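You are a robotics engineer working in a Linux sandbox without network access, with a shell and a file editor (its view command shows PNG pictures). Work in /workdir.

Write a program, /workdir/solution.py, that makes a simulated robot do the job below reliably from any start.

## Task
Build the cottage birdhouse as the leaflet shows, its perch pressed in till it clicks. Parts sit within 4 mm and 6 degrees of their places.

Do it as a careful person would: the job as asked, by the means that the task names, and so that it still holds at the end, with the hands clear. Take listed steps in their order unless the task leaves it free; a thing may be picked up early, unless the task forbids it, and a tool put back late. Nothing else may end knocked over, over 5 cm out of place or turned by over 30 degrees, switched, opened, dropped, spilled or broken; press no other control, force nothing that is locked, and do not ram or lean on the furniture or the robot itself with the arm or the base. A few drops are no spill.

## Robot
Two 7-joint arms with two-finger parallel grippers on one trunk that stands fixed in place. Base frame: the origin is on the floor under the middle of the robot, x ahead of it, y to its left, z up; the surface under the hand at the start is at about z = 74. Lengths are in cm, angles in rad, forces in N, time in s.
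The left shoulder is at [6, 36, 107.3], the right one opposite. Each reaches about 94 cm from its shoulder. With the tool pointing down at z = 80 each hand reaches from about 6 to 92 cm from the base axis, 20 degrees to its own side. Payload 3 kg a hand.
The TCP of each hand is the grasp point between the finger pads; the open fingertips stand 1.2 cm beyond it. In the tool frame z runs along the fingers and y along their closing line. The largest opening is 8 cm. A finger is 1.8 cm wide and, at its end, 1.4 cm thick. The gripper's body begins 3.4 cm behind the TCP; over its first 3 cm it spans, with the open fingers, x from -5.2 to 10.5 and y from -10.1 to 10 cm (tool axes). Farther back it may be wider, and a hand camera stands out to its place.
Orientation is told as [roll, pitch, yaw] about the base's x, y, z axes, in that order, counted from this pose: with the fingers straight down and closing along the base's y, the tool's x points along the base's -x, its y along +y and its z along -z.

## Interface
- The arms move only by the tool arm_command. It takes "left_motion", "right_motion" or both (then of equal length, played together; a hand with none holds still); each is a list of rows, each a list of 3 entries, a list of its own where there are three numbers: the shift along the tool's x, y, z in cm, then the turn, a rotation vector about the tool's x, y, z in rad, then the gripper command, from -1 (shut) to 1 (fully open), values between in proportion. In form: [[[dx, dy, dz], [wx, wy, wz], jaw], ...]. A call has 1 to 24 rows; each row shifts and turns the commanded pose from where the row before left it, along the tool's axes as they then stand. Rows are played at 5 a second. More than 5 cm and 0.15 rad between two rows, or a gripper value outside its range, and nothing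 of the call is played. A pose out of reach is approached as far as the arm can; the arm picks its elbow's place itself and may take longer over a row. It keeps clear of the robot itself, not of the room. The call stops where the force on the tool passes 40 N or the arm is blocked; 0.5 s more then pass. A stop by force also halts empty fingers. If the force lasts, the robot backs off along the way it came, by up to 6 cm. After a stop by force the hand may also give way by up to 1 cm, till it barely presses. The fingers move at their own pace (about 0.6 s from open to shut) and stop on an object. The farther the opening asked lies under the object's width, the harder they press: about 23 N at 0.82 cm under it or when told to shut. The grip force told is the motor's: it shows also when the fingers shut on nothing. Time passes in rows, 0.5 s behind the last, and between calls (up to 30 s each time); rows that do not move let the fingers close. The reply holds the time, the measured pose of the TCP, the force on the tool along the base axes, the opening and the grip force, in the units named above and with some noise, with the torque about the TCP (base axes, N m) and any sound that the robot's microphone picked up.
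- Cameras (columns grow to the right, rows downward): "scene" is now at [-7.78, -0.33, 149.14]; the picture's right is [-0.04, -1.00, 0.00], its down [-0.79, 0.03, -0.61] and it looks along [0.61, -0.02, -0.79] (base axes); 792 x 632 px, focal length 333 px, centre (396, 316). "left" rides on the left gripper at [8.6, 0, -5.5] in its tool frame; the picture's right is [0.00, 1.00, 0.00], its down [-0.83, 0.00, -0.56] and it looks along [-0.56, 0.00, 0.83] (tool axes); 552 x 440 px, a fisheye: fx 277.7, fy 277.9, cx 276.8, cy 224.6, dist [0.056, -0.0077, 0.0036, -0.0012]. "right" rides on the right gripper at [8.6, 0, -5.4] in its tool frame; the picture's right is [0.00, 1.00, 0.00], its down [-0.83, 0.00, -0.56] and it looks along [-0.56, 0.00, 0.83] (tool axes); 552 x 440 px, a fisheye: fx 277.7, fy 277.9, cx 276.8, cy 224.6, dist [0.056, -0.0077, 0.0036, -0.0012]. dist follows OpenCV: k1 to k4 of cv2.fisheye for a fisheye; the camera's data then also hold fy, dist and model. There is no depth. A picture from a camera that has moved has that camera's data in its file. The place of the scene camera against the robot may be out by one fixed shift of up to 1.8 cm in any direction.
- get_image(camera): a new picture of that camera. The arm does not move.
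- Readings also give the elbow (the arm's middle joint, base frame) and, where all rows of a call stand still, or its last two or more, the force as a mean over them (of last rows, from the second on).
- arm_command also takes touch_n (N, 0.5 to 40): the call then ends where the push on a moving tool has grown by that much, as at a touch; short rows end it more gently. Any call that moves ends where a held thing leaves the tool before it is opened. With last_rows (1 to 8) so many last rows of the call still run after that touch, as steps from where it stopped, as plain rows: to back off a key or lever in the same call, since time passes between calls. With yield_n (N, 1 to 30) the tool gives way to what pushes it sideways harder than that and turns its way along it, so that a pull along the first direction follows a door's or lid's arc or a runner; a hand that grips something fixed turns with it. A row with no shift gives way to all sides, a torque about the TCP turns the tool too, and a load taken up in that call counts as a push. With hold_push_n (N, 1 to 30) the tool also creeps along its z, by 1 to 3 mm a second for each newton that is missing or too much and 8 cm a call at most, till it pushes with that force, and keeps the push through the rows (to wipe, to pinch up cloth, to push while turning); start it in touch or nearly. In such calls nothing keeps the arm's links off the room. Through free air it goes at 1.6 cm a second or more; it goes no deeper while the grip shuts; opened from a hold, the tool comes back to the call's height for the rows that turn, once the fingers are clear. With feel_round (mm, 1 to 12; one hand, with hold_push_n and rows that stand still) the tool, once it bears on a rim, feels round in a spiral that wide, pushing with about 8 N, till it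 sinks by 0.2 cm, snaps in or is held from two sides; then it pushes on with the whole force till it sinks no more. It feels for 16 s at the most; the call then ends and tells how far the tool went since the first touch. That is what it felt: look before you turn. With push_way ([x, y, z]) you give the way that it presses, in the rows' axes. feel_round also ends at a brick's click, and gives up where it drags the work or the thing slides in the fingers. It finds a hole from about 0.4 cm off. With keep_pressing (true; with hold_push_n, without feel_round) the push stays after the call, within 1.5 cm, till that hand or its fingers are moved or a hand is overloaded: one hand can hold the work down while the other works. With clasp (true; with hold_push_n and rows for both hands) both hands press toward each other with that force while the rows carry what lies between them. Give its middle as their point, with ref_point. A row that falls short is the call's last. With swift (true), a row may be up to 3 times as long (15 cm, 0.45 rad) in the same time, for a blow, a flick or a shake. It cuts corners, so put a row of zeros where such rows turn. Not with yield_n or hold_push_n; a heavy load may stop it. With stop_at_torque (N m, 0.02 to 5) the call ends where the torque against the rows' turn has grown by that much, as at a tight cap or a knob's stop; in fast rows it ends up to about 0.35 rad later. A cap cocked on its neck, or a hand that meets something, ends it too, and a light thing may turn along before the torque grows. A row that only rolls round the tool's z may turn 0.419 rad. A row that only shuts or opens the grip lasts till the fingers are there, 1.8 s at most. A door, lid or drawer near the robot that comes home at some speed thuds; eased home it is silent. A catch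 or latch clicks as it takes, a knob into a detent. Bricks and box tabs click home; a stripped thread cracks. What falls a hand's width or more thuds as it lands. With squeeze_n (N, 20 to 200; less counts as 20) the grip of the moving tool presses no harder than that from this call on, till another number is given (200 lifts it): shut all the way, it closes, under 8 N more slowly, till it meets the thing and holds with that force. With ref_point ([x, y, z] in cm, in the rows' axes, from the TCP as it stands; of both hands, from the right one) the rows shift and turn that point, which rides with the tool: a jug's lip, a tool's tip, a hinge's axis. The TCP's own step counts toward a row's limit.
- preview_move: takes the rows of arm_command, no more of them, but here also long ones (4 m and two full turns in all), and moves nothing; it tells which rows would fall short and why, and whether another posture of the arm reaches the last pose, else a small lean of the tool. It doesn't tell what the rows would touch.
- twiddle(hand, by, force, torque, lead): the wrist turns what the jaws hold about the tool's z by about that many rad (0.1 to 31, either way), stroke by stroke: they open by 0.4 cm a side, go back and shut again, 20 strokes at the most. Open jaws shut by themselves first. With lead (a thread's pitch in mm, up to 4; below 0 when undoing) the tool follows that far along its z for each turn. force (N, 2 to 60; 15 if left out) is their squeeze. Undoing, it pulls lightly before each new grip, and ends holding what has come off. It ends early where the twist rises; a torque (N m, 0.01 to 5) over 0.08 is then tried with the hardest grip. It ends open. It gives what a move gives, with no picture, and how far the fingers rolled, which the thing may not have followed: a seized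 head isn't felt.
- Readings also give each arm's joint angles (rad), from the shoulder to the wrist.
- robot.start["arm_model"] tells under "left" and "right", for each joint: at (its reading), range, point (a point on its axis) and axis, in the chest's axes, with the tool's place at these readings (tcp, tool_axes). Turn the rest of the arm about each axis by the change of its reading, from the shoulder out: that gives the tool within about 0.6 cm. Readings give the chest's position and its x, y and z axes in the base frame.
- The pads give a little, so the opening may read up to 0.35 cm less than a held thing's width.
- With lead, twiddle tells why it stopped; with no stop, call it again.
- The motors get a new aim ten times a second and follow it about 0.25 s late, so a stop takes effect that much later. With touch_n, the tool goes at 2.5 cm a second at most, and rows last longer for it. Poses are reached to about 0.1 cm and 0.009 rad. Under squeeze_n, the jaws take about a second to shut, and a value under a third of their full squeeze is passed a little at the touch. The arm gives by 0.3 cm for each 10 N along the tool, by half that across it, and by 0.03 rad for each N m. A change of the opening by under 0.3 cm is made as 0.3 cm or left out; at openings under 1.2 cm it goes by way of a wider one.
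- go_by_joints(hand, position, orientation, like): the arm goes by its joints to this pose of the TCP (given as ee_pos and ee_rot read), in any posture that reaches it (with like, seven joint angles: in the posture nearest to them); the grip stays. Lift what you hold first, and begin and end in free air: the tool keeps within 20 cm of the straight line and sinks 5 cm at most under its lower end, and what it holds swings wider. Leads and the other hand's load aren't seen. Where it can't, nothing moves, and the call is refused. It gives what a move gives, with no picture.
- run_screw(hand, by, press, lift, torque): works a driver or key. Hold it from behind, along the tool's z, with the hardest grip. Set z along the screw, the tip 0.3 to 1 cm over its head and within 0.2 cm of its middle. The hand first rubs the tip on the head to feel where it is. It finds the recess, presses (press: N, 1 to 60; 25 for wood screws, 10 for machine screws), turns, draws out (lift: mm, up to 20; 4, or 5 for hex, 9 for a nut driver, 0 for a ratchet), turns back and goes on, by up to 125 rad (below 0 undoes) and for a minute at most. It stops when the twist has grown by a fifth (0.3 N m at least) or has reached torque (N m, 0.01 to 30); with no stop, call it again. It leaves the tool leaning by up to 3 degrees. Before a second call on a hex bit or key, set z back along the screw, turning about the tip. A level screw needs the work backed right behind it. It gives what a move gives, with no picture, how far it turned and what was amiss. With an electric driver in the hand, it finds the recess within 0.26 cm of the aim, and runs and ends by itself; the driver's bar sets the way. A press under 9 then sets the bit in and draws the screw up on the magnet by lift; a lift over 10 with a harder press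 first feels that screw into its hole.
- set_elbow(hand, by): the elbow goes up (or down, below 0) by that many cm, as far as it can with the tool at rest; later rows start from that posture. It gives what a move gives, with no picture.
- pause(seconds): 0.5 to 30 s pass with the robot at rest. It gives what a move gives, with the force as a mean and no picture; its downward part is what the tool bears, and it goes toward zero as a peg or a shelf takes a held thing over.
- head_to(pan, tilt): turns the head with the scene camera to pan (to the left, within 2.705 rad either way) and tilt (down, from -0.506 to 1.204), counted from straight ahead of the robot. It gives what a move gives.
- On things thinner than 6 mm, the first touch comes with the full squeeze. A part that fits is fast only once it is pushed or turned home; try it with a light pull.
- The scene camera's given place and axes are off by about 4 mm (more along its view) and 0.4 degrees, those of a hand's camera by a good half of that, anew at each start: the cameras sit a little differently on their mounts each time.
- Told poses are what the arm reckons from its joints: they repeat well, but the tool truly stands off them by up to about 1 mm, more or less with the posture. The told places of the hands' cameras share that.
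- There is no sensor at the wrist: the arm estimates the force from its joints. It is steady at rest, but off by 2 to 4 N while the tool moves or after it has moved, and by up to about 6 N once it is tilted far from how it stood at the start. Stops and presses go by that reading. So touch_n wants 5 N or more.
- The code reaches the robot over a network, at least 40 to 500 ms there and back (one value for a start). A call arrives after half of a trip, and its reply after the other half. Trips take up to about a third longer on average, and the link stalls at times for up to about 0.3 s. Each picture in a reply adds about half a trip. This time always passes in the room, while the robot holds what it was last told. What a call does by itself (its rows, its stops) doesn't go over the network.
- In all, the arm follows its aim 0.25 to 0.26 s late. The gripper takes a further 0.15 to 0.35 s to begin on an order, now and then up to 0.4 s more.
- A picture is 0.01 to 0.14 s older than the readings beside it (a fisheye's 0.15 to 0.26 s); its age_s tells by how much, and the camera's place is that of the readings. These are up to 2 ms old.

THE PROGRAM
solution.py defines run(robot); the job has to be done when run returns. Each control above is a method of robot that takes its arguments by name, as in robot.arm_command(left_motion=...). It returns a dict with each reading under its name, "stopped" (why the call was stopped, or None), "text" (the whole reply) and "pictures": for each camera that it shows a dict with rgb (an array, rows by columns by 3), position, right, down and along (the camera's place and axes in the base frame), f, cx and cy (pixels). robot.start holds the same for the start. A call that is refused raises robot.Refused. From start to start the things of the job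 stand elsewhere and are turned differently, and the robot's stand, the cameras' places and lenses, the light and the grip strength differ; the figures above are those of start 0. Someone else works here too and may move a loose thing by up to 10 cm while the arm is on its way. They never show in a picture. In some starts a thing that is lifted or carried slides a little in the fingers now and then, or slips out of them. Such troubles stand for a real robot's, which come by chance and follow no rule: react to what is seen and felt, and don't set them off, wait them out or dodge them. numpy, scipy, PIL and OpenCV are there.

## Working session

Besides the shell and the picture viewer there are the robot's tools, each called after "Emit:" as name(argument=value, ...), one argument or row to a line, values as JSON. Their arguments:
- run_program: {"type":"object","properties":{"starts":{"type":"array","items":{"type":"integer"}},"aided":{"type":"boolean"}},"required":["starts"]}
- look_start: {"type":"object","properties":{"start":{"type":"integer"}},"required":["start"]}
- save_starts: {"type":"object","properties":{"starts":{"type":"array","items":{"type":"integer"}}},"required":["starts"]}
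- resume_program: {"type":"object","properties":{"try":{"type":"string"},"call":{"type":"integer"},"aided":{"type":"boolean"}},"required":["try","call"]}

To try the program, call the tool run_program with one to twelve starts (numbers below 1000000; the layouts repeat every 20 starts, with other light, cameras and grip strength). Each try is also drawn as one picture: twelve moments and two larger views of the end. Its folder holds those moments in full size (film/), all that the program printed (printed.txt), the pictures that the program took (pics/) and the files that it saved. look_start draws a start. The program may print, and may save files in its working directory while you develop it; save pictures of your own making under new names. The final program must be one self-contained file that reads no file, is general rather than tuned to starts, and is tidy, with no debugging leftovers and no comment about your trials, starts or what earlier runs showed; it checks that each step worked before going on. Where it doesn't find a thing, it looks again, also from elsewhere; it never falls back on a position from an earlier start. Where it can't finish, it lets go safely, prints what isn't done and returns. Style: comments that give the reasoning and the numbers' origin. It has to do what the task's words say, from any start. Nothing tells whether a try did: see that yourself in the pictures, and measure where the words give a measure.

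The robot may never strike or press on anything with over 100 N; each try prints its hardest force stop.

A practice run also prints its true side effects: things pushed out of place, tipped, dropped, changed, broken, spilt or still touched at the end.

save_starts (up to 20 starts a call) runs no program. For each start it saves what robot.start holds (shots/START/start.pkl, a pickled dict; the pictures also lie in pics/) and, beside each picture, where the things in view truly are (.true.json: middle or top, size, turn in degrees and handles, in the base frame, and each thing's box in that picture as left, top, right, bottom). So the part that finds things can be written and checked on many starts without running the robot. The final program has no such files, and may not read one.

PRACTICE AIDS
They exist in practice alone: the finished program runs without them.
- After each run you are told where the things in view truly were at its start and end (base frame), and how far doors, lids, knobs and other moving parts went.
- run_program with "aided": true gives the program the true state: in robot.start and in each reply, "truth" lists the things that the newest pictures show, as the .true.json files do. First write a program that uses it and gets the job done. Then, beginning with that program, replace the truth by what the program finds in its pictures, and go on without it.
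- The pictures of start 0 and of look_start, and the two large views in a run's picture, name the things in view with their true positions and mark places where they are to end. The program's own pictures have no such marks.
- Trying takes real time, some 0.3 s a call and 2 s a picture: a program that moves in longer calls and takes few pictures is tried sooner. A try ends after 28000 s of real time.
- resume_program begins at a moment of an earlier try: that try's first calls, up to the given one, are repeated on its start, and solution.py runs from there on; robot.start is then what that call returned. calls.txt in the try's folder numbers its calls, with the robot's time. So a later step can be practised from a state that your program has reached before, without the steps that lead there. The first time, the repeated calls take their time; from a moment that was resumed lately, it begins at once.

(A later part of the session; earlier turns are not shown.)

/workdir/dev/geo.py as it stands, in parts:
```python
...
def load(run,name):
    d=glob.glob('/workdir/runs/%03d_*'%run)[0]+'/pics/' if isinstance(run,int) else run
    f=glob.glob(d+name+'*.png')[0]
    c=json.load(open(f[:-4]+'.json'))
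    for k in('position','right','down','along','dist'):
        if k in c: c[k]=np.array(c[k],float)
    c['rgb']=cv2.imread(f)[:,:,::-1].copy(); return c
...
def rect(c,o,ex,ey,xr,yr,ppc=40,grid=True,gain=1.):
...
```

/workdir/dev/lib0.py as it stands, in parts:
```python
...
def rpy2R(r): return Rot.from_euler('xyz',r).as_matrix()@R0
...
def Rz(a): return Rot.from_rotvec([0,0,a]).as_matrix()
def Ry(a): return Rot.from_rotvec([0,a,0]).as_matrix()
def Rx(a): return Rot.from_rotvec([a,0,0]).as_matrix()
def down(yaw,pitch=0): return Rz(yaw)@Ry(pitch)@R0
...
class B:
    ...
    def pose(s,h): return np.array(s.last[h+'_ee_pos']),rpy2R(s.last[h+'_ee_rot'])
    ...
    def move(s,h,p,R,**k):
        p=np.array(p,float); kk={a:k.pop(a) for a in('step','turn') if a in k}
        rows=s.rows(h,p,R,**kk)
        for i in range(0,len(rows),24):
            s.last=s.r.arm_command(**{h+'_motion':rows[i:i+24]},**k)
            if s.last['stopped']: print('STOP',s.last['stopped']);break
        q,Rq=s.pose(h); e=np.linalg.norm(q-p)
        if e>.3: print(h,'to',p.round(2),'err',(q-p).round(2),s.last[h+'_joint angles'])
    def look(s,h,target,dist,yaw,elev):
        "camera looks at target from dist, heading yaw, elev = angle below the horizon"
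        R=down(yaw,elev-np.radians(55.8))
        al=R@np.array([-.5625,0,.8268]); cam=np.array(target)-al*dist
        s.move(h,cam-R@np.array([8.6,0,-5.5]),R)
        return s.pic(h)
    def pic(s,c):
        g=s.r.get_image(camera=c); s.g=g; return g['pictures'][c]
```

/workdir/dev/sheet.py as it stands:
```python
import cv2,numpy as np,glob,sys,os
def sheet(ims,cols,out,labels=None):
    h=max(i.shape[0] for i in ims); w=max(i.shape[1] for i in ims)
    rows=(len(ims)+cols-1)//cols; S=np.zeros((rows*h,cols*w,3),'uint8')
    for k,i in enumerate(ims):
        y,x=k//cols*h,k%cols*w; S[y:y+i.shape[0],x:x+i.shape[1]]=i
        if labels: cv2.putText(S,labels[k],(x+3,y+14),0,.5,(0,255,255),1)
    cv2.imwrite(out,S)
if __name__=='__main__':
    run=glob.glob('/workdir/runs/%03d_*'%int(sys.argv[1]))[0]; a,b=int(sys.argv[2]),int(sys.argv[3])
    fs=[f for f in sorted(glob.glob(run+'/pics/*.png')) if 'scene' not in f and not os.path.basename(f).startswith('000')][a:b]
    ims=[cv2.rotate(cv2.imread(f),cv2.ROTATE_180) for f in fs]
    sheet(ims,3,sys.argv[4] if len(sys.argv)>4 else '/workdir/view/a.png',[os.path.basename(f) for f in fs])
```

View /workdir/view/a.png

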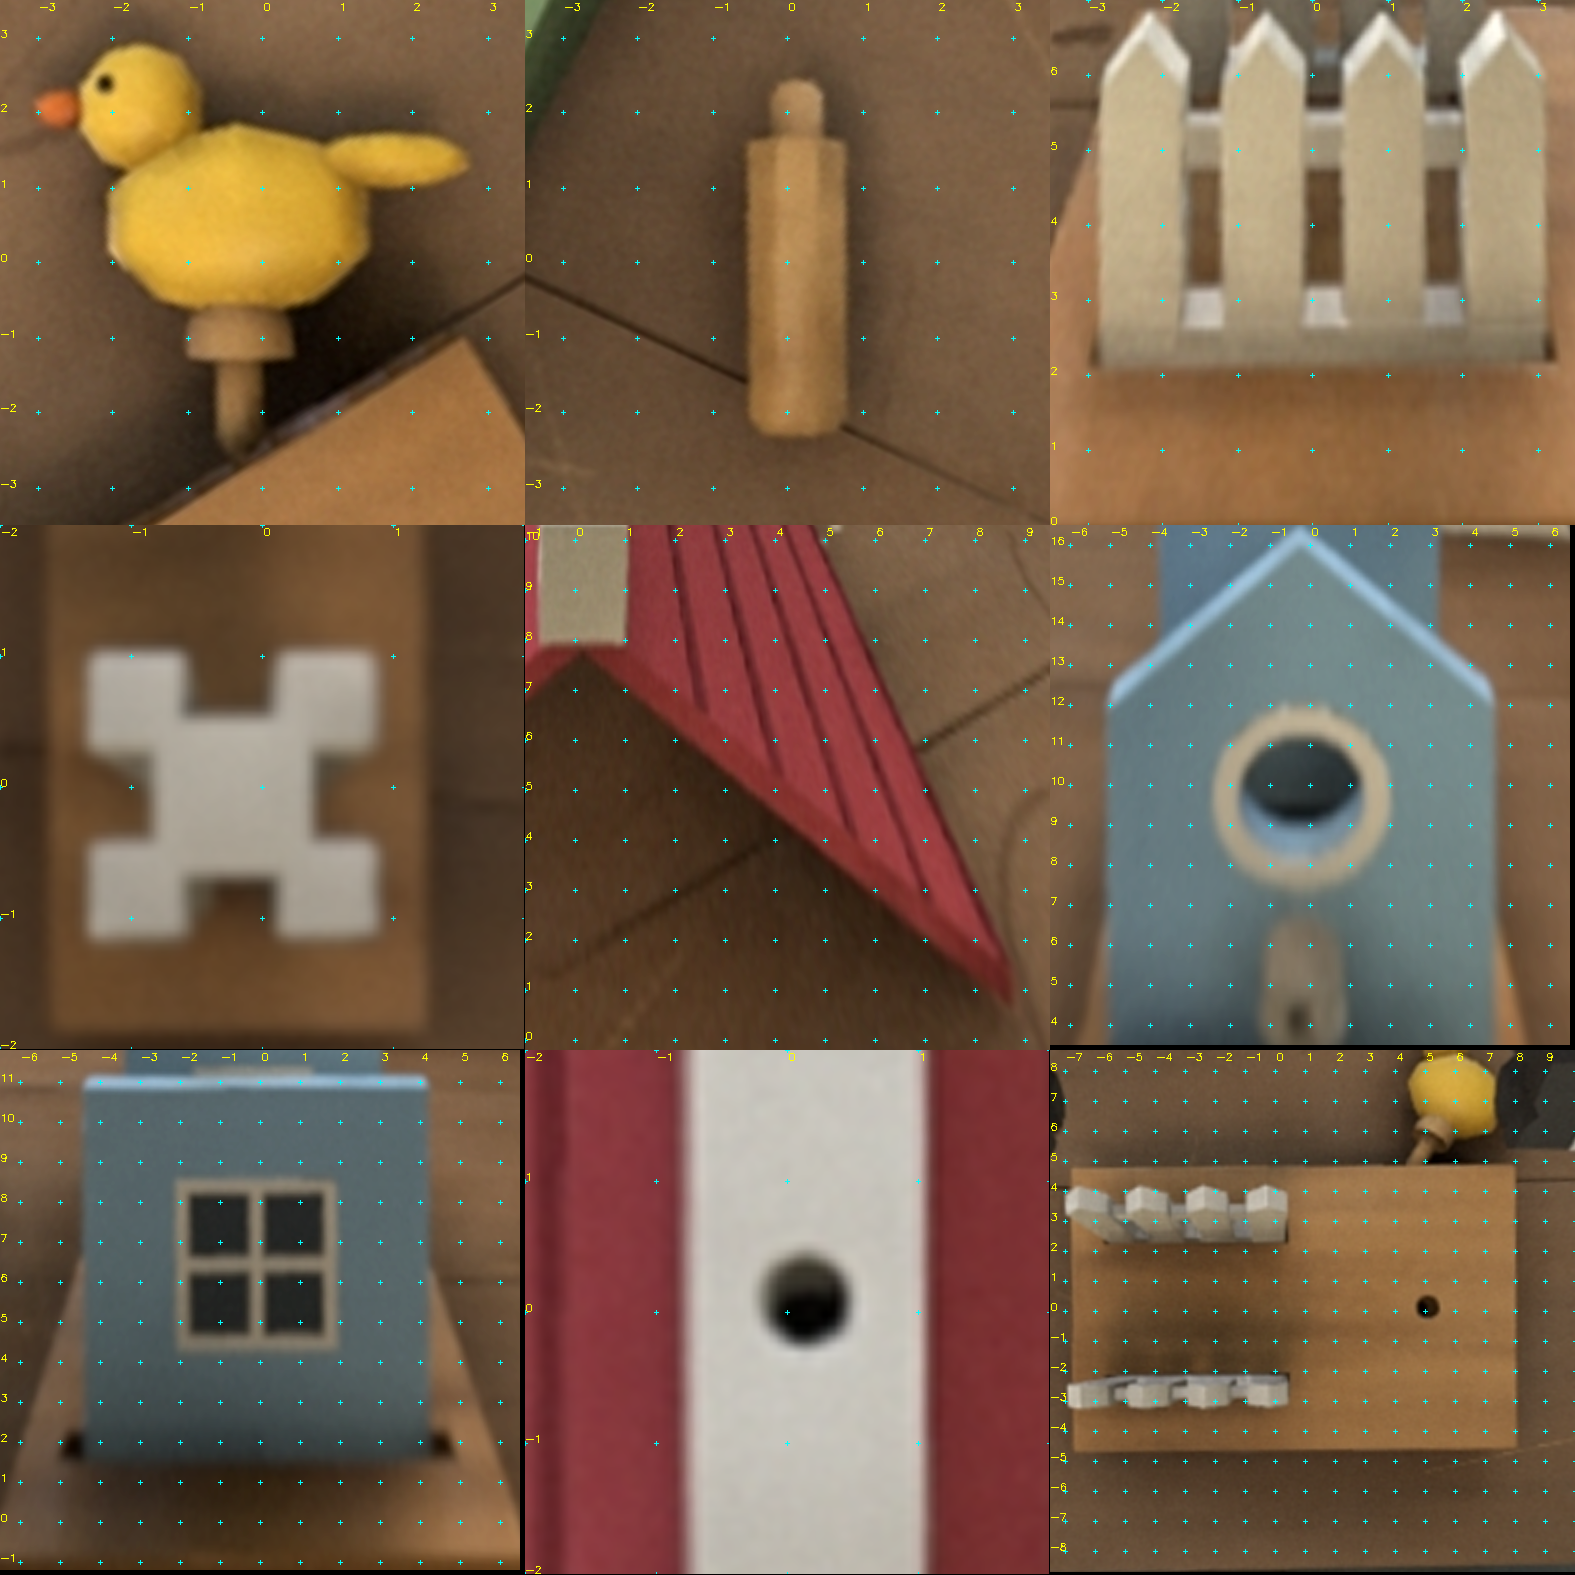

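```bash
cd /workdir; cat >> dev/lib0.py <<'E'
    def cmd(s,h,rows,**k):
        s.last=s.r.arm_command(**{h+'_motion':rows},**k); return s.last
    def grip(s,h,w,n=1,**k):
        s.jaw[h]=max(-1,w/4-1); s.cmd(h,[[[0,0,0],[0,0,0],s.jaw[h]]]*n,**k)
    def say(s,h,t=''):
        l=s.last; print(t,l['clock'],l[h+'_ee_pos'],l[h+'_ee_rot'],'F',l[h+'_force'],'T',l[h+'_wrist_torque'],'w',l[h+'_grip_width'],l[h+'_grip_force'],l['stopped'] or '')
    def true(s,name):
        return [t for t in s.g['truth'] if t['name']==name]
E
cat dev/lib0.py > solution.py; cat >> solution.py <<'E'
def run(robot):
    b=B(robot)
    r=np.radians
    b.move('left',[45,50,112],down(0))
    b.move('right',[50,-15,100],down(0)); b.say('right','arrive')
    for i in range(4):
        b.cmd('right',[[[0,0,0],[0,0,0],1]]); b.say('right','zero')
    for i in range(4):
        b.cmd('right',[[[0,.03,0],[0,0,0],1]]); b.say('right','y+.03')
    for i in range(4):
        b.move('right',[50,-15,100],down(0)); b.say('right','servo')
    b.last=robot.pause(seconds=1); b.say('right','pause')
    # gripper pictures
    b.move('left',[50,22,100],down(0))
    b.look('right',[50,22,104],30,r(90),r(5))
    b.move('left',[50,22,100],down(r(90)))
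    b.pic('right')
    b.grip('left',2.5); b.pic('right')
    b.move('left',[50,22,100],down(r(-90))); b.pic('right')
    b.move('left',[50,22,100],down(r(0)))
    # post
    b.grip('left',4.5)
    P=np.array([50.7,44.5,85.2]); R=down(r(7))
    b.move('left',P+[0,0,12],R); b.move('left',P+[0,0,3],R); b.move('left',P,R,touch_n=8); b.say('left','at post')
    b.pic('left')
    b.grip('left',0); b.say('left','grip'); b.pic('left')
    b.move('left',P+[0,0,3],R,step=.5); b.say('left','lift')
    b.move('left',[50.7,44.5,110],R)
    b.move('left',[50,10,110],down(0)); b.pic('right'); b.pic('left')
    b.move('left',[50,6,111],down(r(45))); b.pic('right')
    b.move('left',[50.7,44.5,110],R); b.move('left',P+[0,0,3],R); b.move('left',P,R,touch_n=8); b.say('left','back')
    b.grip('left',4.5); b.move('left',P+[0,0,15],R)
    # gable wall
    b.grip('left',2.5)
    P=np.array([74.6,31.6,89.3]); R=down(r(-89))
    b.move('left',P+[0,0,8],R); b.move('left',P+[0,0,3],R); b.move('left',P,R,touch_n=8); b.say('left','at gable')
    b.pic('left')
    b.grip('left',0); b.say('left','grip'); b.pic('left')
    b.move('left',P+[0,0,3],R,step=.5); b.say('left','lift')
    b.move('left',[70,31.6,112],R)
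    b.move('left',[50,10,115],down(0)); b.pic('right'); b.pic('left')
    b.move('left',[50,8,116],down(r(80))); b.pic('right')
    b.move('left',[70,31.6,112],R);b.move('left',P+[0,0,3],R); b.move('left',P,R,touch_n=8); b.say('left','back')
    b.grip('left',2.5); b.move('left',P+[0,0,15],R)
    b.move('left',[45,50,112],down(0))
    # base
    b.move('right',[50,-10,100],down(0))
    Rb=Rz(r(-93)); P=np.array([57.9,8.6,76.2])+Rb@[0,-2.95,0]; R=down(r(87))
    b.grip('right',7.2)
    b.move('right',P+[0,0,18],R); b.move('right',P+[0,0,3],R); b.move('right',P+[0,0,2.5],R);  b.move('right',P+[0,0,-1],R,touch_n=8); b.say('right','in base')
    p,_=b.pose('right'); b.move('right',p+[0,0,.25],R); b.say('right')
    b.grip('right',0); b.say('right','grip'); b.pic('right')
    b.move('right',p+[0,0,3],R,step=.5); b.last=robot.pause(seconds=1); b.say('right','lifted'); b.pic('scene'); print(b.true('birdhouse base'))
    R=down(r(177)); b.move('right',[57,5,p[2]+3],R); b.pic('scene'); print(b.true('birdhouse base'))
    b.move('right',[57,5,p[2]],R,touch_n=6); b.say('right','down'); b.grip('right',7.2); b.move('right',[57,5,100],R)
    b.pic('scene'); print(b.true('birdhouse base'))
E
```

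```text
(no output)
```

Emit:
run_program(
  starts=[6],
  aided=true,
)

```text
start 6: the program ran to its end; ended at 126 s after 82 calls; force stops 1, the hardest at 46 N; side effects: none; picture: runs/006_start6/film.png
truly, at the start (base frame, cm): birdhouse base middle [57.9, 8.6, 75.1], turned -93.0 degrees; nest plug middle [53.3, -47.2, 75.5], turned -28.0 degrees; seed cake middle [43.9, -45.5, 75.5], turned -138.0 degrees; corner post middle [50.7, 44.5, 80.8], turned -83.0 degrees; corner post middle [56.4, 45.3, 80.8], turned -83.0 degrees; corner post middle [62.2, 46.0, 80.8], turned -83.0 degrees; corner post middle [67.9, 46.7, 80.8], turned -83.0 degrees; window wall middle [56.8, 31.2, 80.3], turned -89.0 degrees; window wall middle [62.8, 31.4, 80.3], turned -89.0 degrees; entrance wall middle [68.4, 31.5, 82.9], turned -89.0 degrees; gable wall middle [74.6, 31.6, 82.9], turned -89.0 degrees; picket fence middle [44.0, -19.2, 77.4], turned -91.0 degrees; picket fence middle [49.2, -19.2, 77.4], turned -91.0 degrees; birdhouse roof middle [72.2, -17.8, 79.0], turned -109.0 degrees; carved finch middle [53.6, -28.5, 74.9], turned 58.0 degrees; perch middle [53.2, -5.2, 74.6], turned -65.0 degrees
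truly, at the end (base frame, cm): birdhouse base middle [57.1, 8.1, 75.1], turned -3.0 degrees; nest plug middle [53.3, -47.2, 75.5], turned -28.0 degrees; seed cake middle [43.9, -45.5, 75.5], turned -138.0 degrees; corner post middle [50.6, 44.5, 80.8], turned -83.0 degrees; corner post middle [56.4, 45.3, 80.8], turned -83.0 degrees; corner post middle [62.2, 46.0, 80.8], turned -83.0 degrees; corner post middle [67.9, 46.7, 80.8], turned -83.0 degrees; window wall middle [56.8, 31.2, 80.3], turned -89.0 degrees; window wall middle [62.8, 31.4, 80.3], turned -89.0 degrees; entrance wall middle [68.4, 31.5, 82.9], turned -89.0 degrees; gable wall middle [74.3, 31.6, 82.9], turned -89.0 degrees; picket fence middle [44.0, -19.2, 77.4], turned -91.0 degrees; picket fence middle [49.2, -19.2, 77.4], turned -91.0 degrees; birdhouse roof middle [72.2, -17.8, 79.0], turned -109.0 degrees; carved finch middle [53.6, -28.5, 74.9], turned 58.0 degrees; perch middle [53.2, -5.2, 74.6], turned -65.0 degrees
, -1.557] F [0.0, 0.0, 0.3] T [-0.05, 0.11, 0.03] w 2.5 0.0 
grip 74.6 [74.68, 31.55, 89.3] [0.002, -0.007, -1.557] F [0.4, 0.3, 0.1] T [-0.08, 0.07, 0.05] w 0.59 31.6 
lift 76.9 [74.6, 31.64, 92.27] [0.0, 0.002, -1.548] F [0.9, 0.5, -1.1] T [-0.15, 0.08, -0.12] w 0.59 32.0 
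STOP stopped in row 1 (left hand): the force on the tool changed by as much as was asked; the commanded pose now lies on the row's line, as far along as the tool got
left to [74.6 31.6 89.3] err [0.   0.02 1.8 ] [-0.089, 0.604, 0.182, 1.635, -0.131, 0.916, -1.415]
back 93.3 [74.6, 31.62, 91.1] [0.0, 0.0, -1.555] F [0.7, 0.4, 0.7] T [-0.07, 0.1, 0.02] w 0.59 31.9 stopped in row 1 (left hand): the force on the tool changed by as much as was asked; the commanded pose now lies on the row's line, as far along as the tool got
STOP stopped in row 1 (right hand): the force on the tool changed by as much as was asked; the commanded pose now lies on the row's line, as far along as the tool got
right to [54.95  8.75 75.2 ] err [ 0.14 -0.05  0.84] [0.51, 0.831, 0.246, 1.705, -0.304, 0.644, -0.593]
in base 110.8 [55.09, 8.7, 76.04] [0.0, 0.0, 1.518] F [-0.5, 0.1, 1.9] T [-0.2, -0.36, 0.31] w 7.2 0.0 stopped in row 1 (right hand): the force on the tool changed by as much as was asked; the commanded pose now lies on the row's line, as far along as the tool got
 111.7 [54.98, 8.66, 76.25] [0.0, 0.0, 1.517] F [0.0, 0.4, 0.3] T [-0.23, -0.24, 0.04] w 7.2 0.0 
grip 113.2 [54.99, 8.68, 76.25] [0.0, 0.0, 1.517] F [-2.1, -0.2, 0.6] T [-0.32, -0.54, 0.05] w 6.56 32.1 
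lifted 116.9 [55.14, 8.65, 79.07] [0.001, 0.0, 1.517] F [0.6, -0.2, -5.9] T [-0.09, -0.17, 0.05] w 6.56 31.5 
[{'name': 'birdhouse base', 'centre': [58.2, 8.5, 77.9], 'size': [20.0, 20.6, 2.2], 'yaw': -93.0, 'tilt': 0, 'foot_top_z': [76.8, 79.1]}]
[{'name': 'birdhouse base', 'centre': [57.1, 8.0, 77.9], 'size': [20.0, 20.6, 2.2], 'yaw': -3.0, 'tilt': 0, 'foot_top_z': [76.8, 79.0]}]
STOP stopped in row 1 (right hand): the force on the tool changed by as much as was asked; the commanded pose now lies on the row's line, as far along as the tool got
down 122.7 [57.01, 4.93, 76.26] [-0.002, 0.0, 3.091] F [-0.3, 0.3, -3.4] T [-0.52, 0.12, 0.19] w 6.56 31.7 stopped in row 1 (right hand): the force on the tool changed by as much as was asked; the commanded pose now lies on the row's line, as far along as the tool got
[{'name': 'birdhouse base', 'centre': [57.1, 8.1, 75.1], 'size': [20.0, 20.6, 2.2], 'yaw': -3.0, 'tilt': 0, 'foot_top_z': [74.0, 76.2]}]
```

```bash
cd /workdir; cut -c1-200 runs/006_start6/printed.txt | head -26; python3 dev/sheet.py 6 0 15 view/a.png
```

```text
arrive 4.4 [50.09, -14.94, 100.02] [0.0, 0.0, 0.0] F [-0.9, 0.4, 1.3] T [-0.28, -0.22, 0.21] w 8.0 0.0 
zero 6.0 [49.96, -14.92, 100.0] [0.0, 0.0, 0.0] F [-0.2, 0.3, 1.1] T [-0.16, -0.21, 0.17] w 8.0 0.0 
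zero 7.0 [49.97, -14.92, 100.01] [0.0, 0.0, 0.0] F [-0.3, 0.3, 1.2] T [-0.17, -0.23, 0.17] w 8.0 0.0 
zero 7.8 [49.97, -14.92, 100.01] [0.0, 0.0, 0.0] F [-0.3, 0.3, 1.3] T [-0.16, -0.23, 0.18] w 8.0 0.0 
zero 8.7 [49.97, -14.92, 100.01] [0.0, 0.0, 0.0] F [-0.4, 0.3, 1.2] T [-0.17, -0.23, 0.18] w 8.0 0.0 
y+.03 9.5 [49.97, -14.92, 100.01] [0.0, 0.0, 0.0] F [-0.3, 0.3, 1.2] T [-0.16, -0.22, 0.18] w 8.0 0.1 
y+.03 10.4 [49.97, -14.92, 100.01] [0.0, 0.0, 0.0] F [-0.3, 0.3, 1.3] T [-0.17, -0.23, 0.17] w 8.0 0.0 
y+.03 11.2 [49.97, -14.85, 100.0] [0.0, 0.0, 0.0] F [-0.8, -0.2, 1.3] T [-0.07, -0.35, 0.15] w 8.0 0.1 
y+.03 12.1 [49.97, -14.85, 99.99] [0.0, 0.0, 0.0] F [-0.7, -0.2, 1.2] T [-0.08, -0.35, 0.15] w 8.0 0.0 
servo 13.1 [50.02, -14.95, 100.05] [0.0, 0.0, 0.0] F [-1.2, 0.6, 1.3] T [-0.21, -0.52, 0.27] w 8.0 0.0 
servo 13.9 [50.0, -15.04, 100.04] [0.0, 0.0, 0.0] F [-1.4, 1.0, 1.2] T [-0.17, -0.42, 0.26] w 8.0 0.0 
servo 14.8 [50.0, -15.04, 99.93] [0.0, 0.0, 0.0] F [-1.4, 0.9, 1.5] T [-0.11, -0.49, 0.19] w 8.0 0.1 
servo 15.7 [50.0, -14.95, 100.06] [0.0, 0.0, 0.0] F [-1.5, 0.4, 0.6] T [-0.09, -0.38, 0.01] w 8.0 0.1 
pause 17.3 [49.99, -14.96, 100.05] [0.0, 0.0, 0.0] F [-1.5, 0.4, 0.6] T [-0.08, -0.37, 0.01] w 8.0 0.1 
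at post 45.8 [50.64, 44.56, 85.22] [0.007, 0.0, 0.124] F [0.7, 0.7, 0.5] T [-0.19, 0.01, 0.1] w 4.54 0.0 
grip 47.7 [50.64, 44.56, 85.24] [0.007, 0.0, 0.124] F [0.7, 0.7, 0.8] T [-0.2, -0.01, 0.11] w 2.2 32.0 
lift 49.8 [50.73, 44.53, 88.17] [-0.002, 0.002, 0.115] F [-1.1, 1.0, -0.1] T [-0.23, -0.05, -0.07] w 2.2 31.8 
left to [ 50.  10. 110.] err [ 0.37  0.57 -0.04] [0.152, -0.141, 0.344, 2.15, 0.091, 1.117, 0.469]
STOP stopped in row 4 (left hand): the force on the tool passed its limit at 46 N (the readings are from after the stop) (hand on the other arm); the commanded pose is now the measured one
left to [ 50.   6. 111.] err [-0.19  2.86 -0.92] [0.155, -0.157, 0.379, 2.169, 0.086, 1.07, 0.754]
STOP stopped in row 1 (left hand): the force on the tool changed by as much as was asked; the commanded pose now lies on the row's line, as far along as the tool got
back 63.5 [50.65, 44.49, 85.24] [0.0, 0.005, 0.12] F [0.3, 0.6, 0.0] T [-0.09, -0.03, 0.0] w 2.2 32.0 stopped in row 1 (left hand): the force on the tool changed by as much as was asked; the commanded
at gable 73.1 [74.67, 31.54, 89.29] [0.0, -0.007, -1.557] F [0.0, 0.0, 0.3] T [-0.05, 0.11, 0.03] w 2.5 0.0 
grip 74.6 [74.68, 31.55, 89.3] [0.002, -0.007, -1.557] F [0.4, 0.3, 0.1] T [-0.08, 0.07, 0.05] w 0.59 31.6 
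lift 76.9 [74.6, 31.64, 92.27] [0.0, 0.002, -1.548] F [0.9, 0.5, -1.1] T [-0.15, 0.08, -0.12] w 0.59 32.0 
STOP stopped in row 1 (left hand): the force on the tool changed by as much as was asked; the commanded pose now lies on the row's line, as far along as the tool got
```

View /workdir/view/a.png

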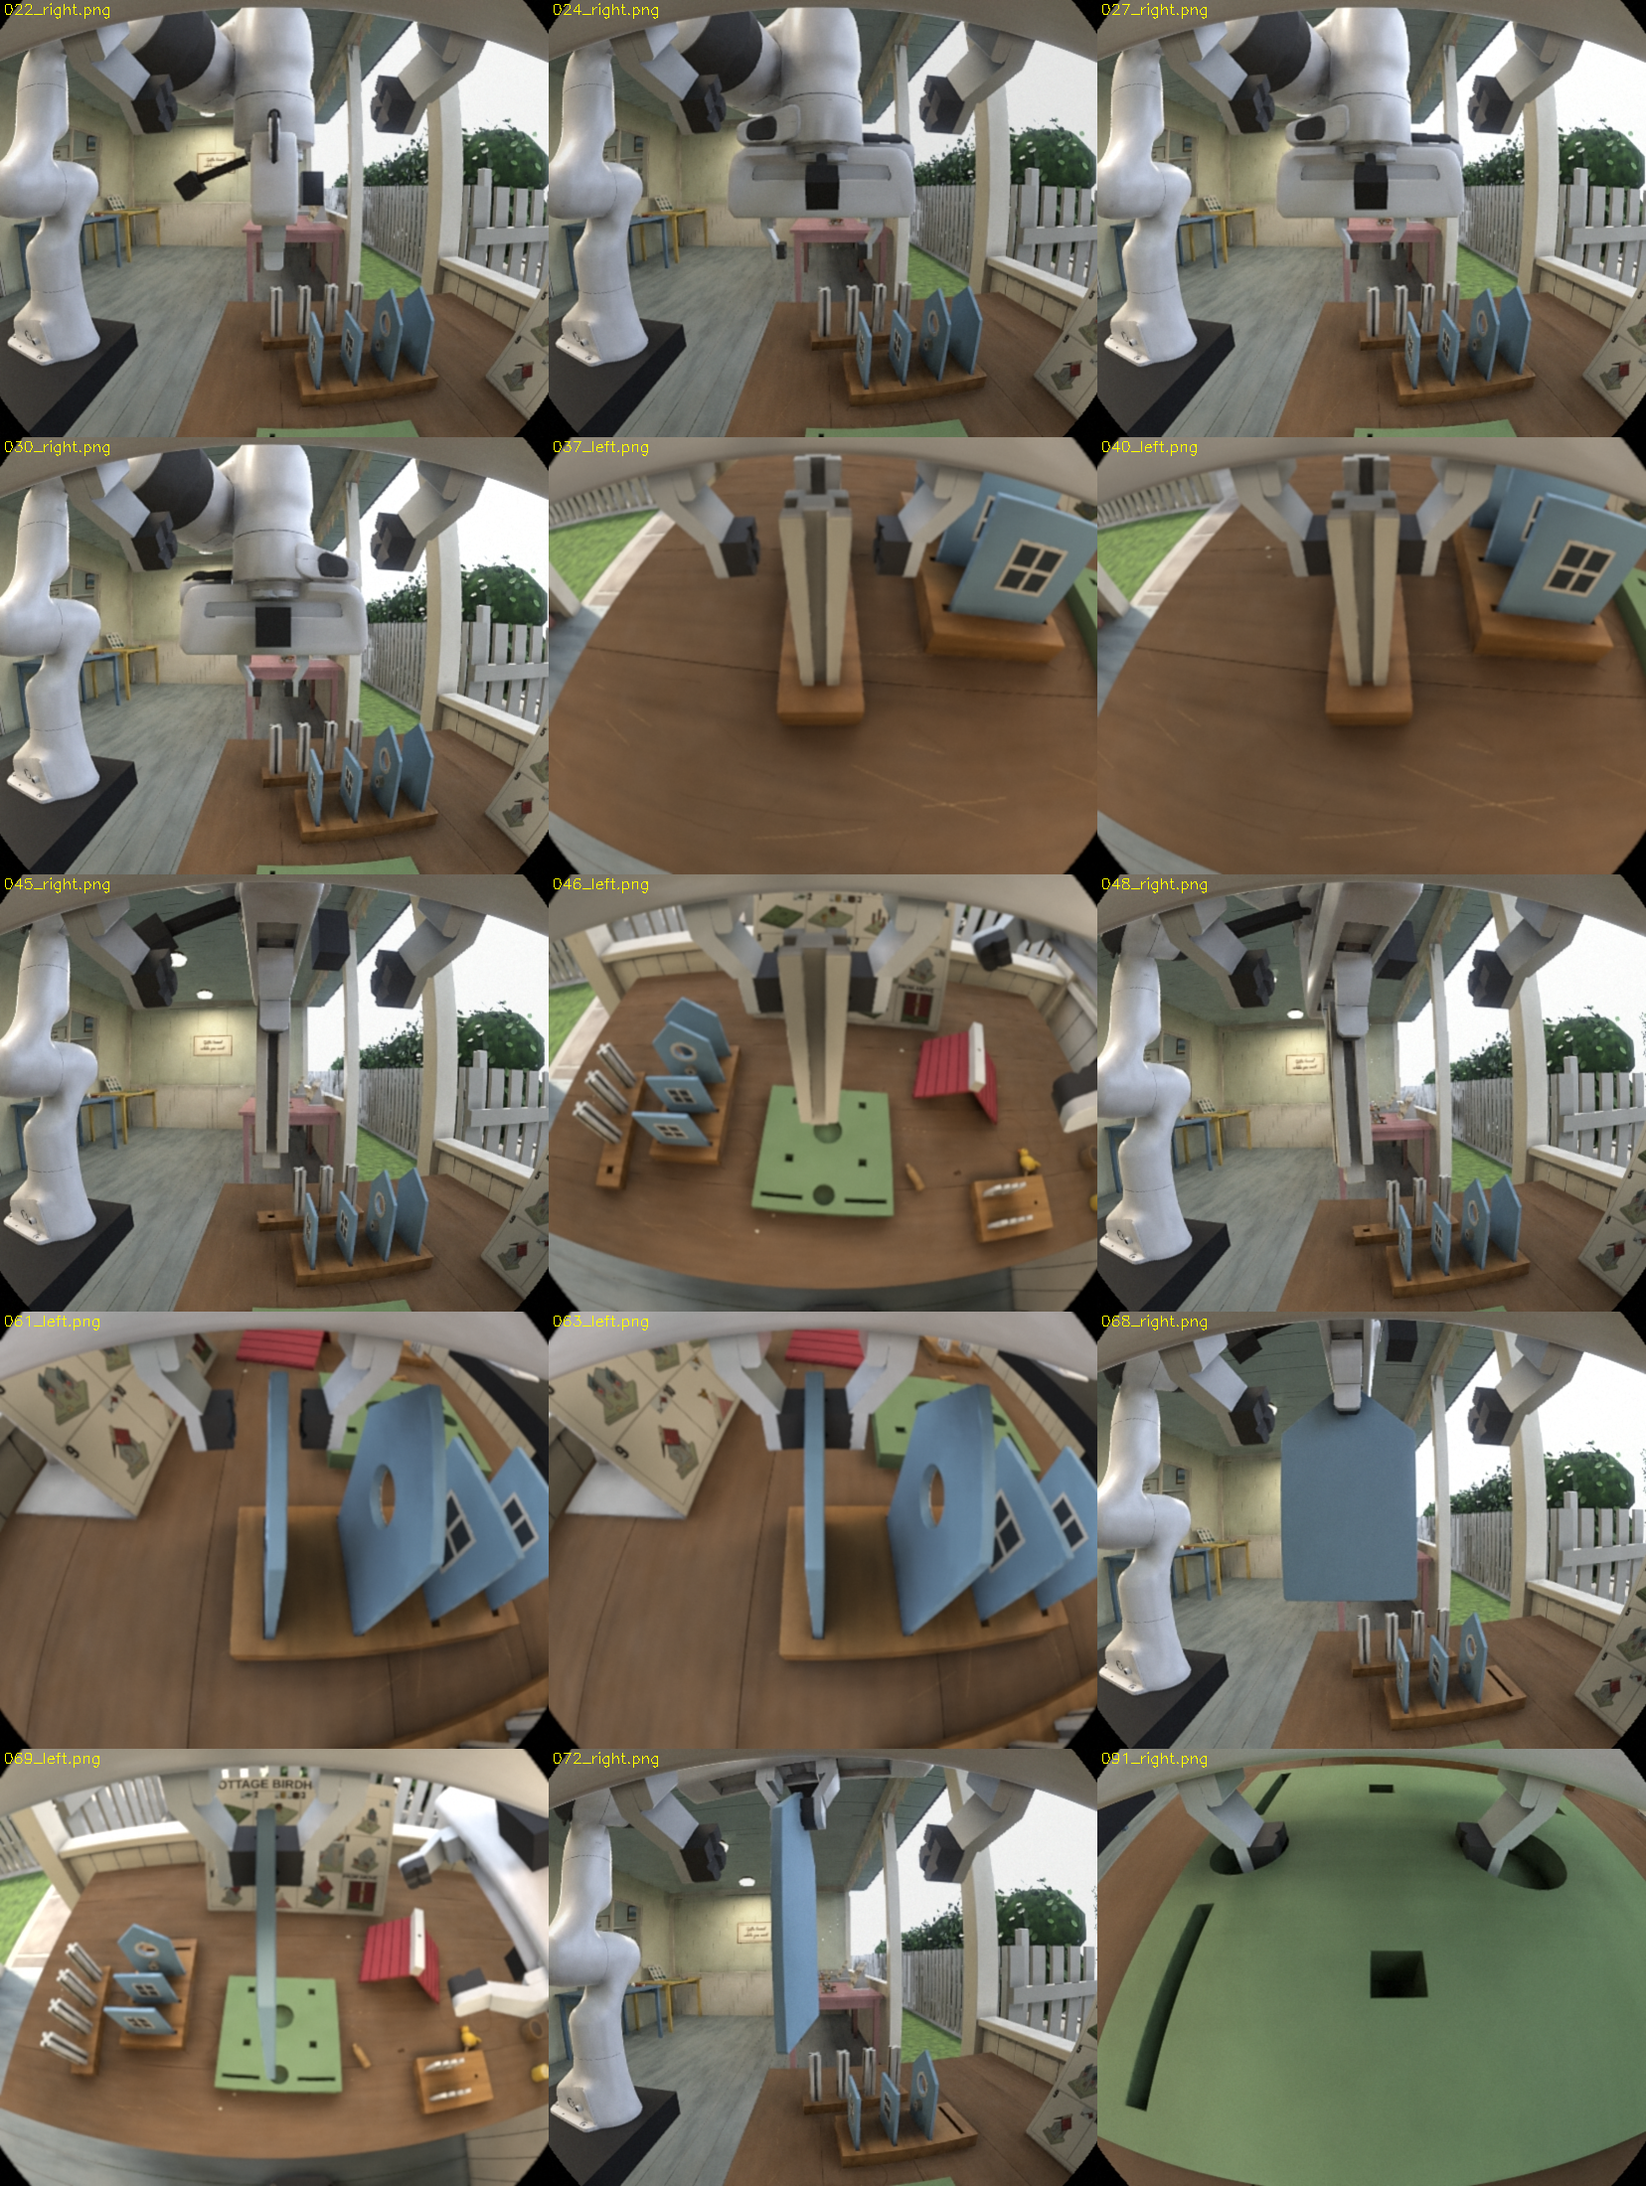

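```bash
cd /workdir; python3 - <<'E'
import sys; sys.path.insert(0,'/workdir/dev')
from geo import *
from sheet import sheet
Z=np.array([0,0,1.]); X=np.array([1.,0,0]); Y=np.array([0,1.,0]); r=np.radians
ims=[]
ims.append(rect(load(6,'022'),[50,22,100],X,Z,(-13,9),(-2,20),30,gain=1.2))
ims.append(rect(load(6,'027'),[50,21,100],X,Z,(-11,11),(-2,20),30,gain=1.2))
ims.append(rect(load(6,'045'),[50.37,10.57-.9,110],X,Z,(-2.5,2.5),(-11.5,-6.5),100,gain=1.2))
ims.append(rect(load(6,'068'),[50,9.7,115],X,Z,(1,6),(-16,-11),100,gain=1.2))
sheet(ims,2,'/workdir/view/a.png')
E
```

```text
(no output)
```

View /workdir/view/a.png

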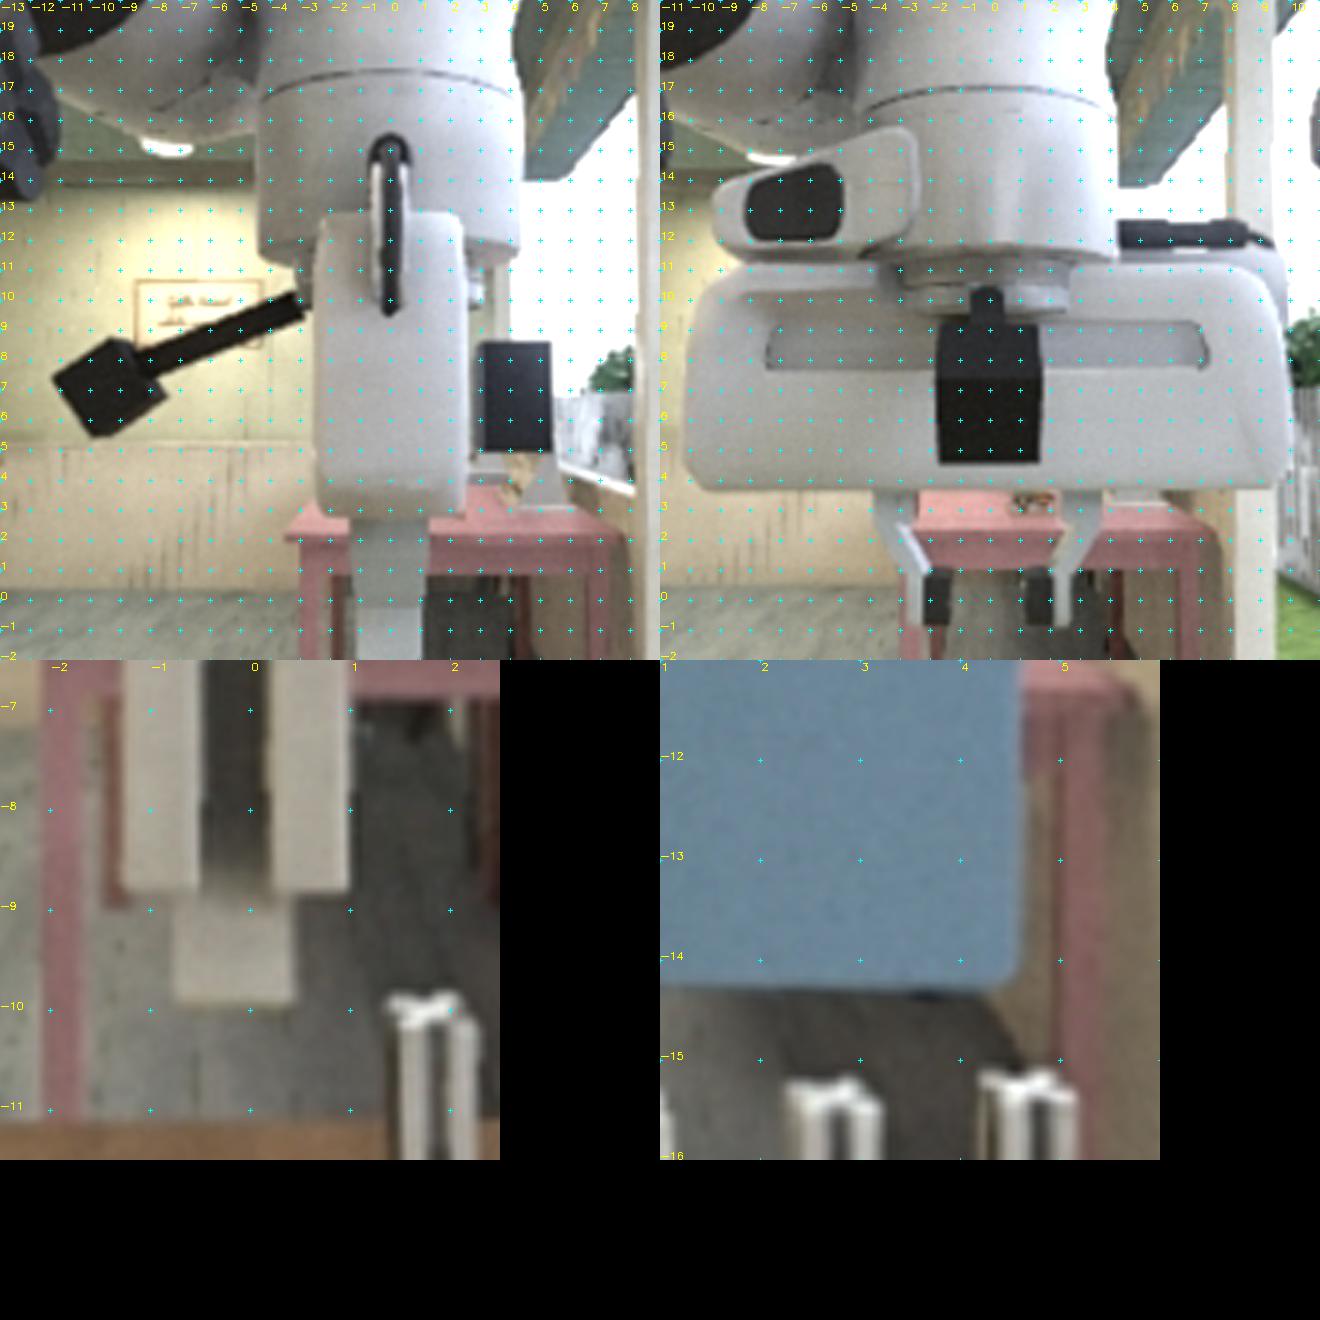

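```bash
cd /workdir
cat dev/lib0.py > solution.py; cat >> solution.py <<'E'
def run(robot):
    b=B(robot); r=np.radians; h='left'
    b.move('right',[45,-45,112],down(0))
    Rc=rpy2R(robot.start['left_ee_rot']); pc=np.array(robot.start['left_ee_pos']); st={'p':pc,'R':Rc}
    log=[]
    def go(targets,tag,**k):
        rows=[]
        for p,R in targets:
            rows.append([list(st['R'].T@(p-st['p'])),list(Rot.from_matrix(st['R'].T@R).as_rotvec()),1]); st['p'],st['R']=p,R
        b.cmd(h,[[list(map(float,a)),list(map(float,c)),j] for a,c,j in rows],**k)
        q,Rq=b.pose(h); e=q-st['p']; w=Rot.from_matrix(Rq@st['R'].T).as_rotvec()
        tip=e+np.cross(w,[0,0,-14])
        print('%-8s %6.1f e %5.2f %5.2f %5.2f  w %6.3f %6.3f %6.3f tip %5.2f %5.2f'%(tag,b.last['clock'],*e,*w,*tip[:2]),b.last[h+'_joint angles'],b.last[h+'_force'])
    def line(p,R,n):
        p0,Ra=st['p'],st['R']; w=Rot.from_matrix(Ra.T@R).as_rotvec()
        return [(p0+(np.array(p)-p0)*k/n,Ra@Rot.from_rotvec(w*k/n).as_matrix()) for k in range(1,n+1)]
    R=down(r(20))@Rx(.03)@Ry(.03); P=np.array([55,5,102.])
    go(line(P,R,10),'arrive')
    for i in range(2): go(line(P,R,2),'wait')
    for i in range(10): go(line(st['p']-[0,0,.1],R,1),'dn.1')
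    for i in range(5): go(line(st['p']-[0,0,.5],R,3),'dn.5')
    for i in range(3): go(line(st['p']-[0,0,.5],R,3)+[(st['p']-[0,0,.5],R)]*3,'dn.5w')
    for i in range(4): go(line(st['p']-[0,0,.5],R,3),'touch',touch_n=6)
    for i in range(8): go(line(st['p']+[.03,0,0],R,1),'x.03')
    for i in range(8): go(line(st['p']-[.03,0,0],R,1),'-x.03')
    for i in range(6): go(line(st['p'],st['R']@Rx(.002),1),'rx')
    rng=np.random.default_rng(0)
    for i in range(5):
        p=st['p']+rng.normal(size=3); R=st['R']
        go(line(p,R,2),'jump')
        go([(p+np.array([np.cos(k*1.3),np.sin(k*1.3),np.cos(k*.9)])*.25*(1-k/14),R@Rot.from_rotvec(np.array([np.sin(k*1.1),np.cos(k*1.1),np.sin(k*1.5)])*.012*(1-k/14)).as_matrix()) for k in range(15)],'dither')
    for i in range(3):
        go(line(st['p']-[0,0,.3],R,1),'pic'); c=b.pic('left'); q,Rq=b.pose(h); print(Rq.T@c['along'],Rq.T@c['right'],Rq.T@(c['position']-q))
E
```

```text
(no output)
```

Emit:
run_program(
  starts=[6],
)

```text
start 6: the program ran to its end; ended at 78 s after 64 calls; force stops 0; side effects: none; picture: runs/007_start6/film.png
truly, at the start (base frame, cm): birdhouse base middle [57.9, 8.6, 75.1], turned -93.0 degrees; nest plug middle [53.3, -47.2, 75.5], turned -28.0 degrees; seed cake middle [43.9, -45.5, 75.5], turned -138.0 degrees; corner post middle [50.7, 44.5, 80.8], turned -83.0 degrees; corner post middle [56.4, 45.3, 80.8], turned -83.0 degrees; corner post middle [62.2, 46.0, 80.8], turned -83.0 degrees; corner post middle [67.9, 46.7, 80.8], turned -83.0 degrees; window wall middle [56.8, 31.2, 80.3], turned -89.0 degrees; window wall middle [62.8, 31.4, 80.3], turned -89.0 degrees; entrance wall middle [68.4, 31.5, 82.9], turned -89.0 degrees; gable wall middle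 [74.6, 31.6, 82.9], turned -89.0 degrees; picket fence middle [44.0, -19.2, 77.4], turned -91.0 degrees; picket fence middle [49.2, -19.2, 77.4], turned -91.0 degrees; birdhouse roof middle [72.2, -17.8, 79.0], turned -109.0 degrees; carved finch middle [53.6, -28.5, 74.9], turned 58.0 degrees; perch middle [53.2, -5.2, 74.6], turned -65.0 degrees
truly, at the end (base frame, cm): birdhouse base middle [57.9, 8.6, 75.1], turned -93.0 degrees; nest plug middle [53.3, -47.2, 75.5], turned -28.0 degrees; seed cake middle [43.9, -45.5, 75.5], turned -138.0 degrees; corner post middle [50.7, 44.5, 80.8], turned -83.0 degrees; corner post middle [56.4, 45.3, 80.8], turned -83.0 degrees; corner post middle [62.2, 46.0, 80.8], turned -83.0 degrees; corner post middle [67.9, 46.7, 80.8], turned -83.0 degrees; window wall middle [56.8, 31.2, 80.3], turned -89.0 degrees; window wall middle [62.8, 31.4, 80.3], turned -89.0 degrees; entrance wall middle [68.4, 31.5, 82.9], turned -89.0 degrees; gable wall middle [74.6, 31.6, 82.9], turned -89.0 degrees; picket fence middle [44.0, -19.2, 77.4], turned -91.0 degrees; picket fence middle [49.2, -19.2, 77.4], turned -91.0 degrees; birdhouse roof middle [72.2, -17.8, 79.0], turned -109.0 degrees; carved finch middle [53.6, -28.5, 74.9], turned 58.0 degrees; perch middle [53.2, -5.2, 74.6], turned -65.0 degrees
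 [0.232, 0.255, 0.339, 2.093, -0.052, 0.799, 0.944] [-0.2, 1.2, 0.0]
rx         51.4 e -0.13 -0.28 -0.11  w  0.005  0.002  0.001 tip -0.15 -0.21 [0.232, 0.253, 0.339, 2.093, -0.052, 0.799, 0.944] [-0.2, 1.3, 0.0]
jump       52.5 e -0.14 -0.27 -0.09  w  0.005  0.002  0.001 tip -0.16 -0.20 [0.232, 0.248, 0.339, 2.082, -0.049, 0.815, 0.942] [0.8, 0.1, -0.5]
dither     56.1 e -0.14 -0.25 -0.10  w -0.002 -0.003 -0.002 tip -0.10 -0.28 [0.229, 0.244, 0.34, 2.089, -0.042, 0.803, 0.934] [2.0, 0.9, 0.6]
jump       57.2 e -0.16 -0.31 -0.08  w -0.002 -0.003 -0.002 tip -0.12 -0.34 [0.236, 0.25, 0.342, 2.072, -0.044, 0.815, 0.944] [1.7, 0.4, -0.4]
dither     60.8 e -0.15 -0.30 -0.09  w -0.002 -0.002 -0.001 tip -0.13 -0.32 [0.237, 0.25, 0.34, 2.07, -0.044, 0.819, 0.944] [1.1, 0.7, 0.2]
jump       61.9 e -0.12 -0.28  0.00  w -0.002 -0.002 -0.001 tip -0.10 -0.30 [0.225, 0.278, 0.328, 2.049, -0.051, 0.815, 0.923] [0.5, 0.5, 0.6]
dither     65.5 e -0.09 -0.35  0.00  w -0.001  0.003  0.001 tip -0.13 -0.36 [0.227, 0.279, 0.326, 2.044, -0.051, 0.82, 0.923] [0.3, 0.0, 0.7]
jump       66.6 e -0.08 -0.33 -0.05  w -0.001  0.003  0.001 tip -0.12 -0.34 [0.237, 0.26, 0.335, 2.073, -0.045, 0.81, 0.941] [1.2, 0.5, 0.3]
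dither     70.3 e -0.11 -0.31 -0.06  w -0.002 -0.003  0.001 tip -0.07 -0.34 [0.239, 0.257, 0.333, 2.079, -0.047, 0.801, 0.944] [1.0, 0.1, -0.4]
jump       71.3 e -0.09 -0.36  0.02  w -0.001 -0.005  0.001 tip -0.03 -0.38 [0.251, 0.227, 0.344, 2.157, -0.04, 0.75, 0.963] [1.7, 0.8, -0.3]
dither     75.0 e -0.12 -0.37 -0.02  w -0.002 -0.003  0.001 tip -0.08 -0.40 [0.251, 0.229, 0.342, 2.155, -0.038, 0.75, 0.963] [0.3, -0.2, 0.8]
pic        75.8 e -0.11 -0.38 -0.00  w -0.002 -0.003  0.001 tip -0.07 -0.41 [0.253, 0.234, 0.342, 2.157, -0.042, 0.745, 0.965] [0.7, 0.4, 0.4]
[-5.62880382e-01  6.77237095e-04  8.26471244e-01] [ 1.06206994e-03  1.00002417e+00 -1.38728513e-04] [ 8.55770257e+00  2.44585586e-03 -5.45818841e+00]
pic        76.9 e -0.11 -0.37  0.06  w -0.002 -0.003  0.001 tip -0.07 -0.40 [0.253, 0.237, 0.34, 2.159, -0.044, 0.738, 0.967] [0.9, 0.6, 0.1]
[-5.62940134e-01  5.49124220e-04  8.26475337e-01] [1.05647067e-03 1.00003316e+00 6.09907060e-05] [ 8.58276607e+00 -8.56555248e-03 -5.43696177e+00]
pic        78.0 e -0.12 -0.36  0.04  w -0.002 -0.003  0.001 tip -0.08 -0.39 [0.255, 0.244, 0.34, 2.161, -0.045, 0.731, 0.967] [-0.1, 1.0, 0.0]
[-5.62914565e-01  7.71070413e-04  8.26466060e-01] [ 1.15600462e-03  1.00005845e+00 -1.37638610e-04] [ 8.55458566 -0.01884942 -5.43728874]
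```

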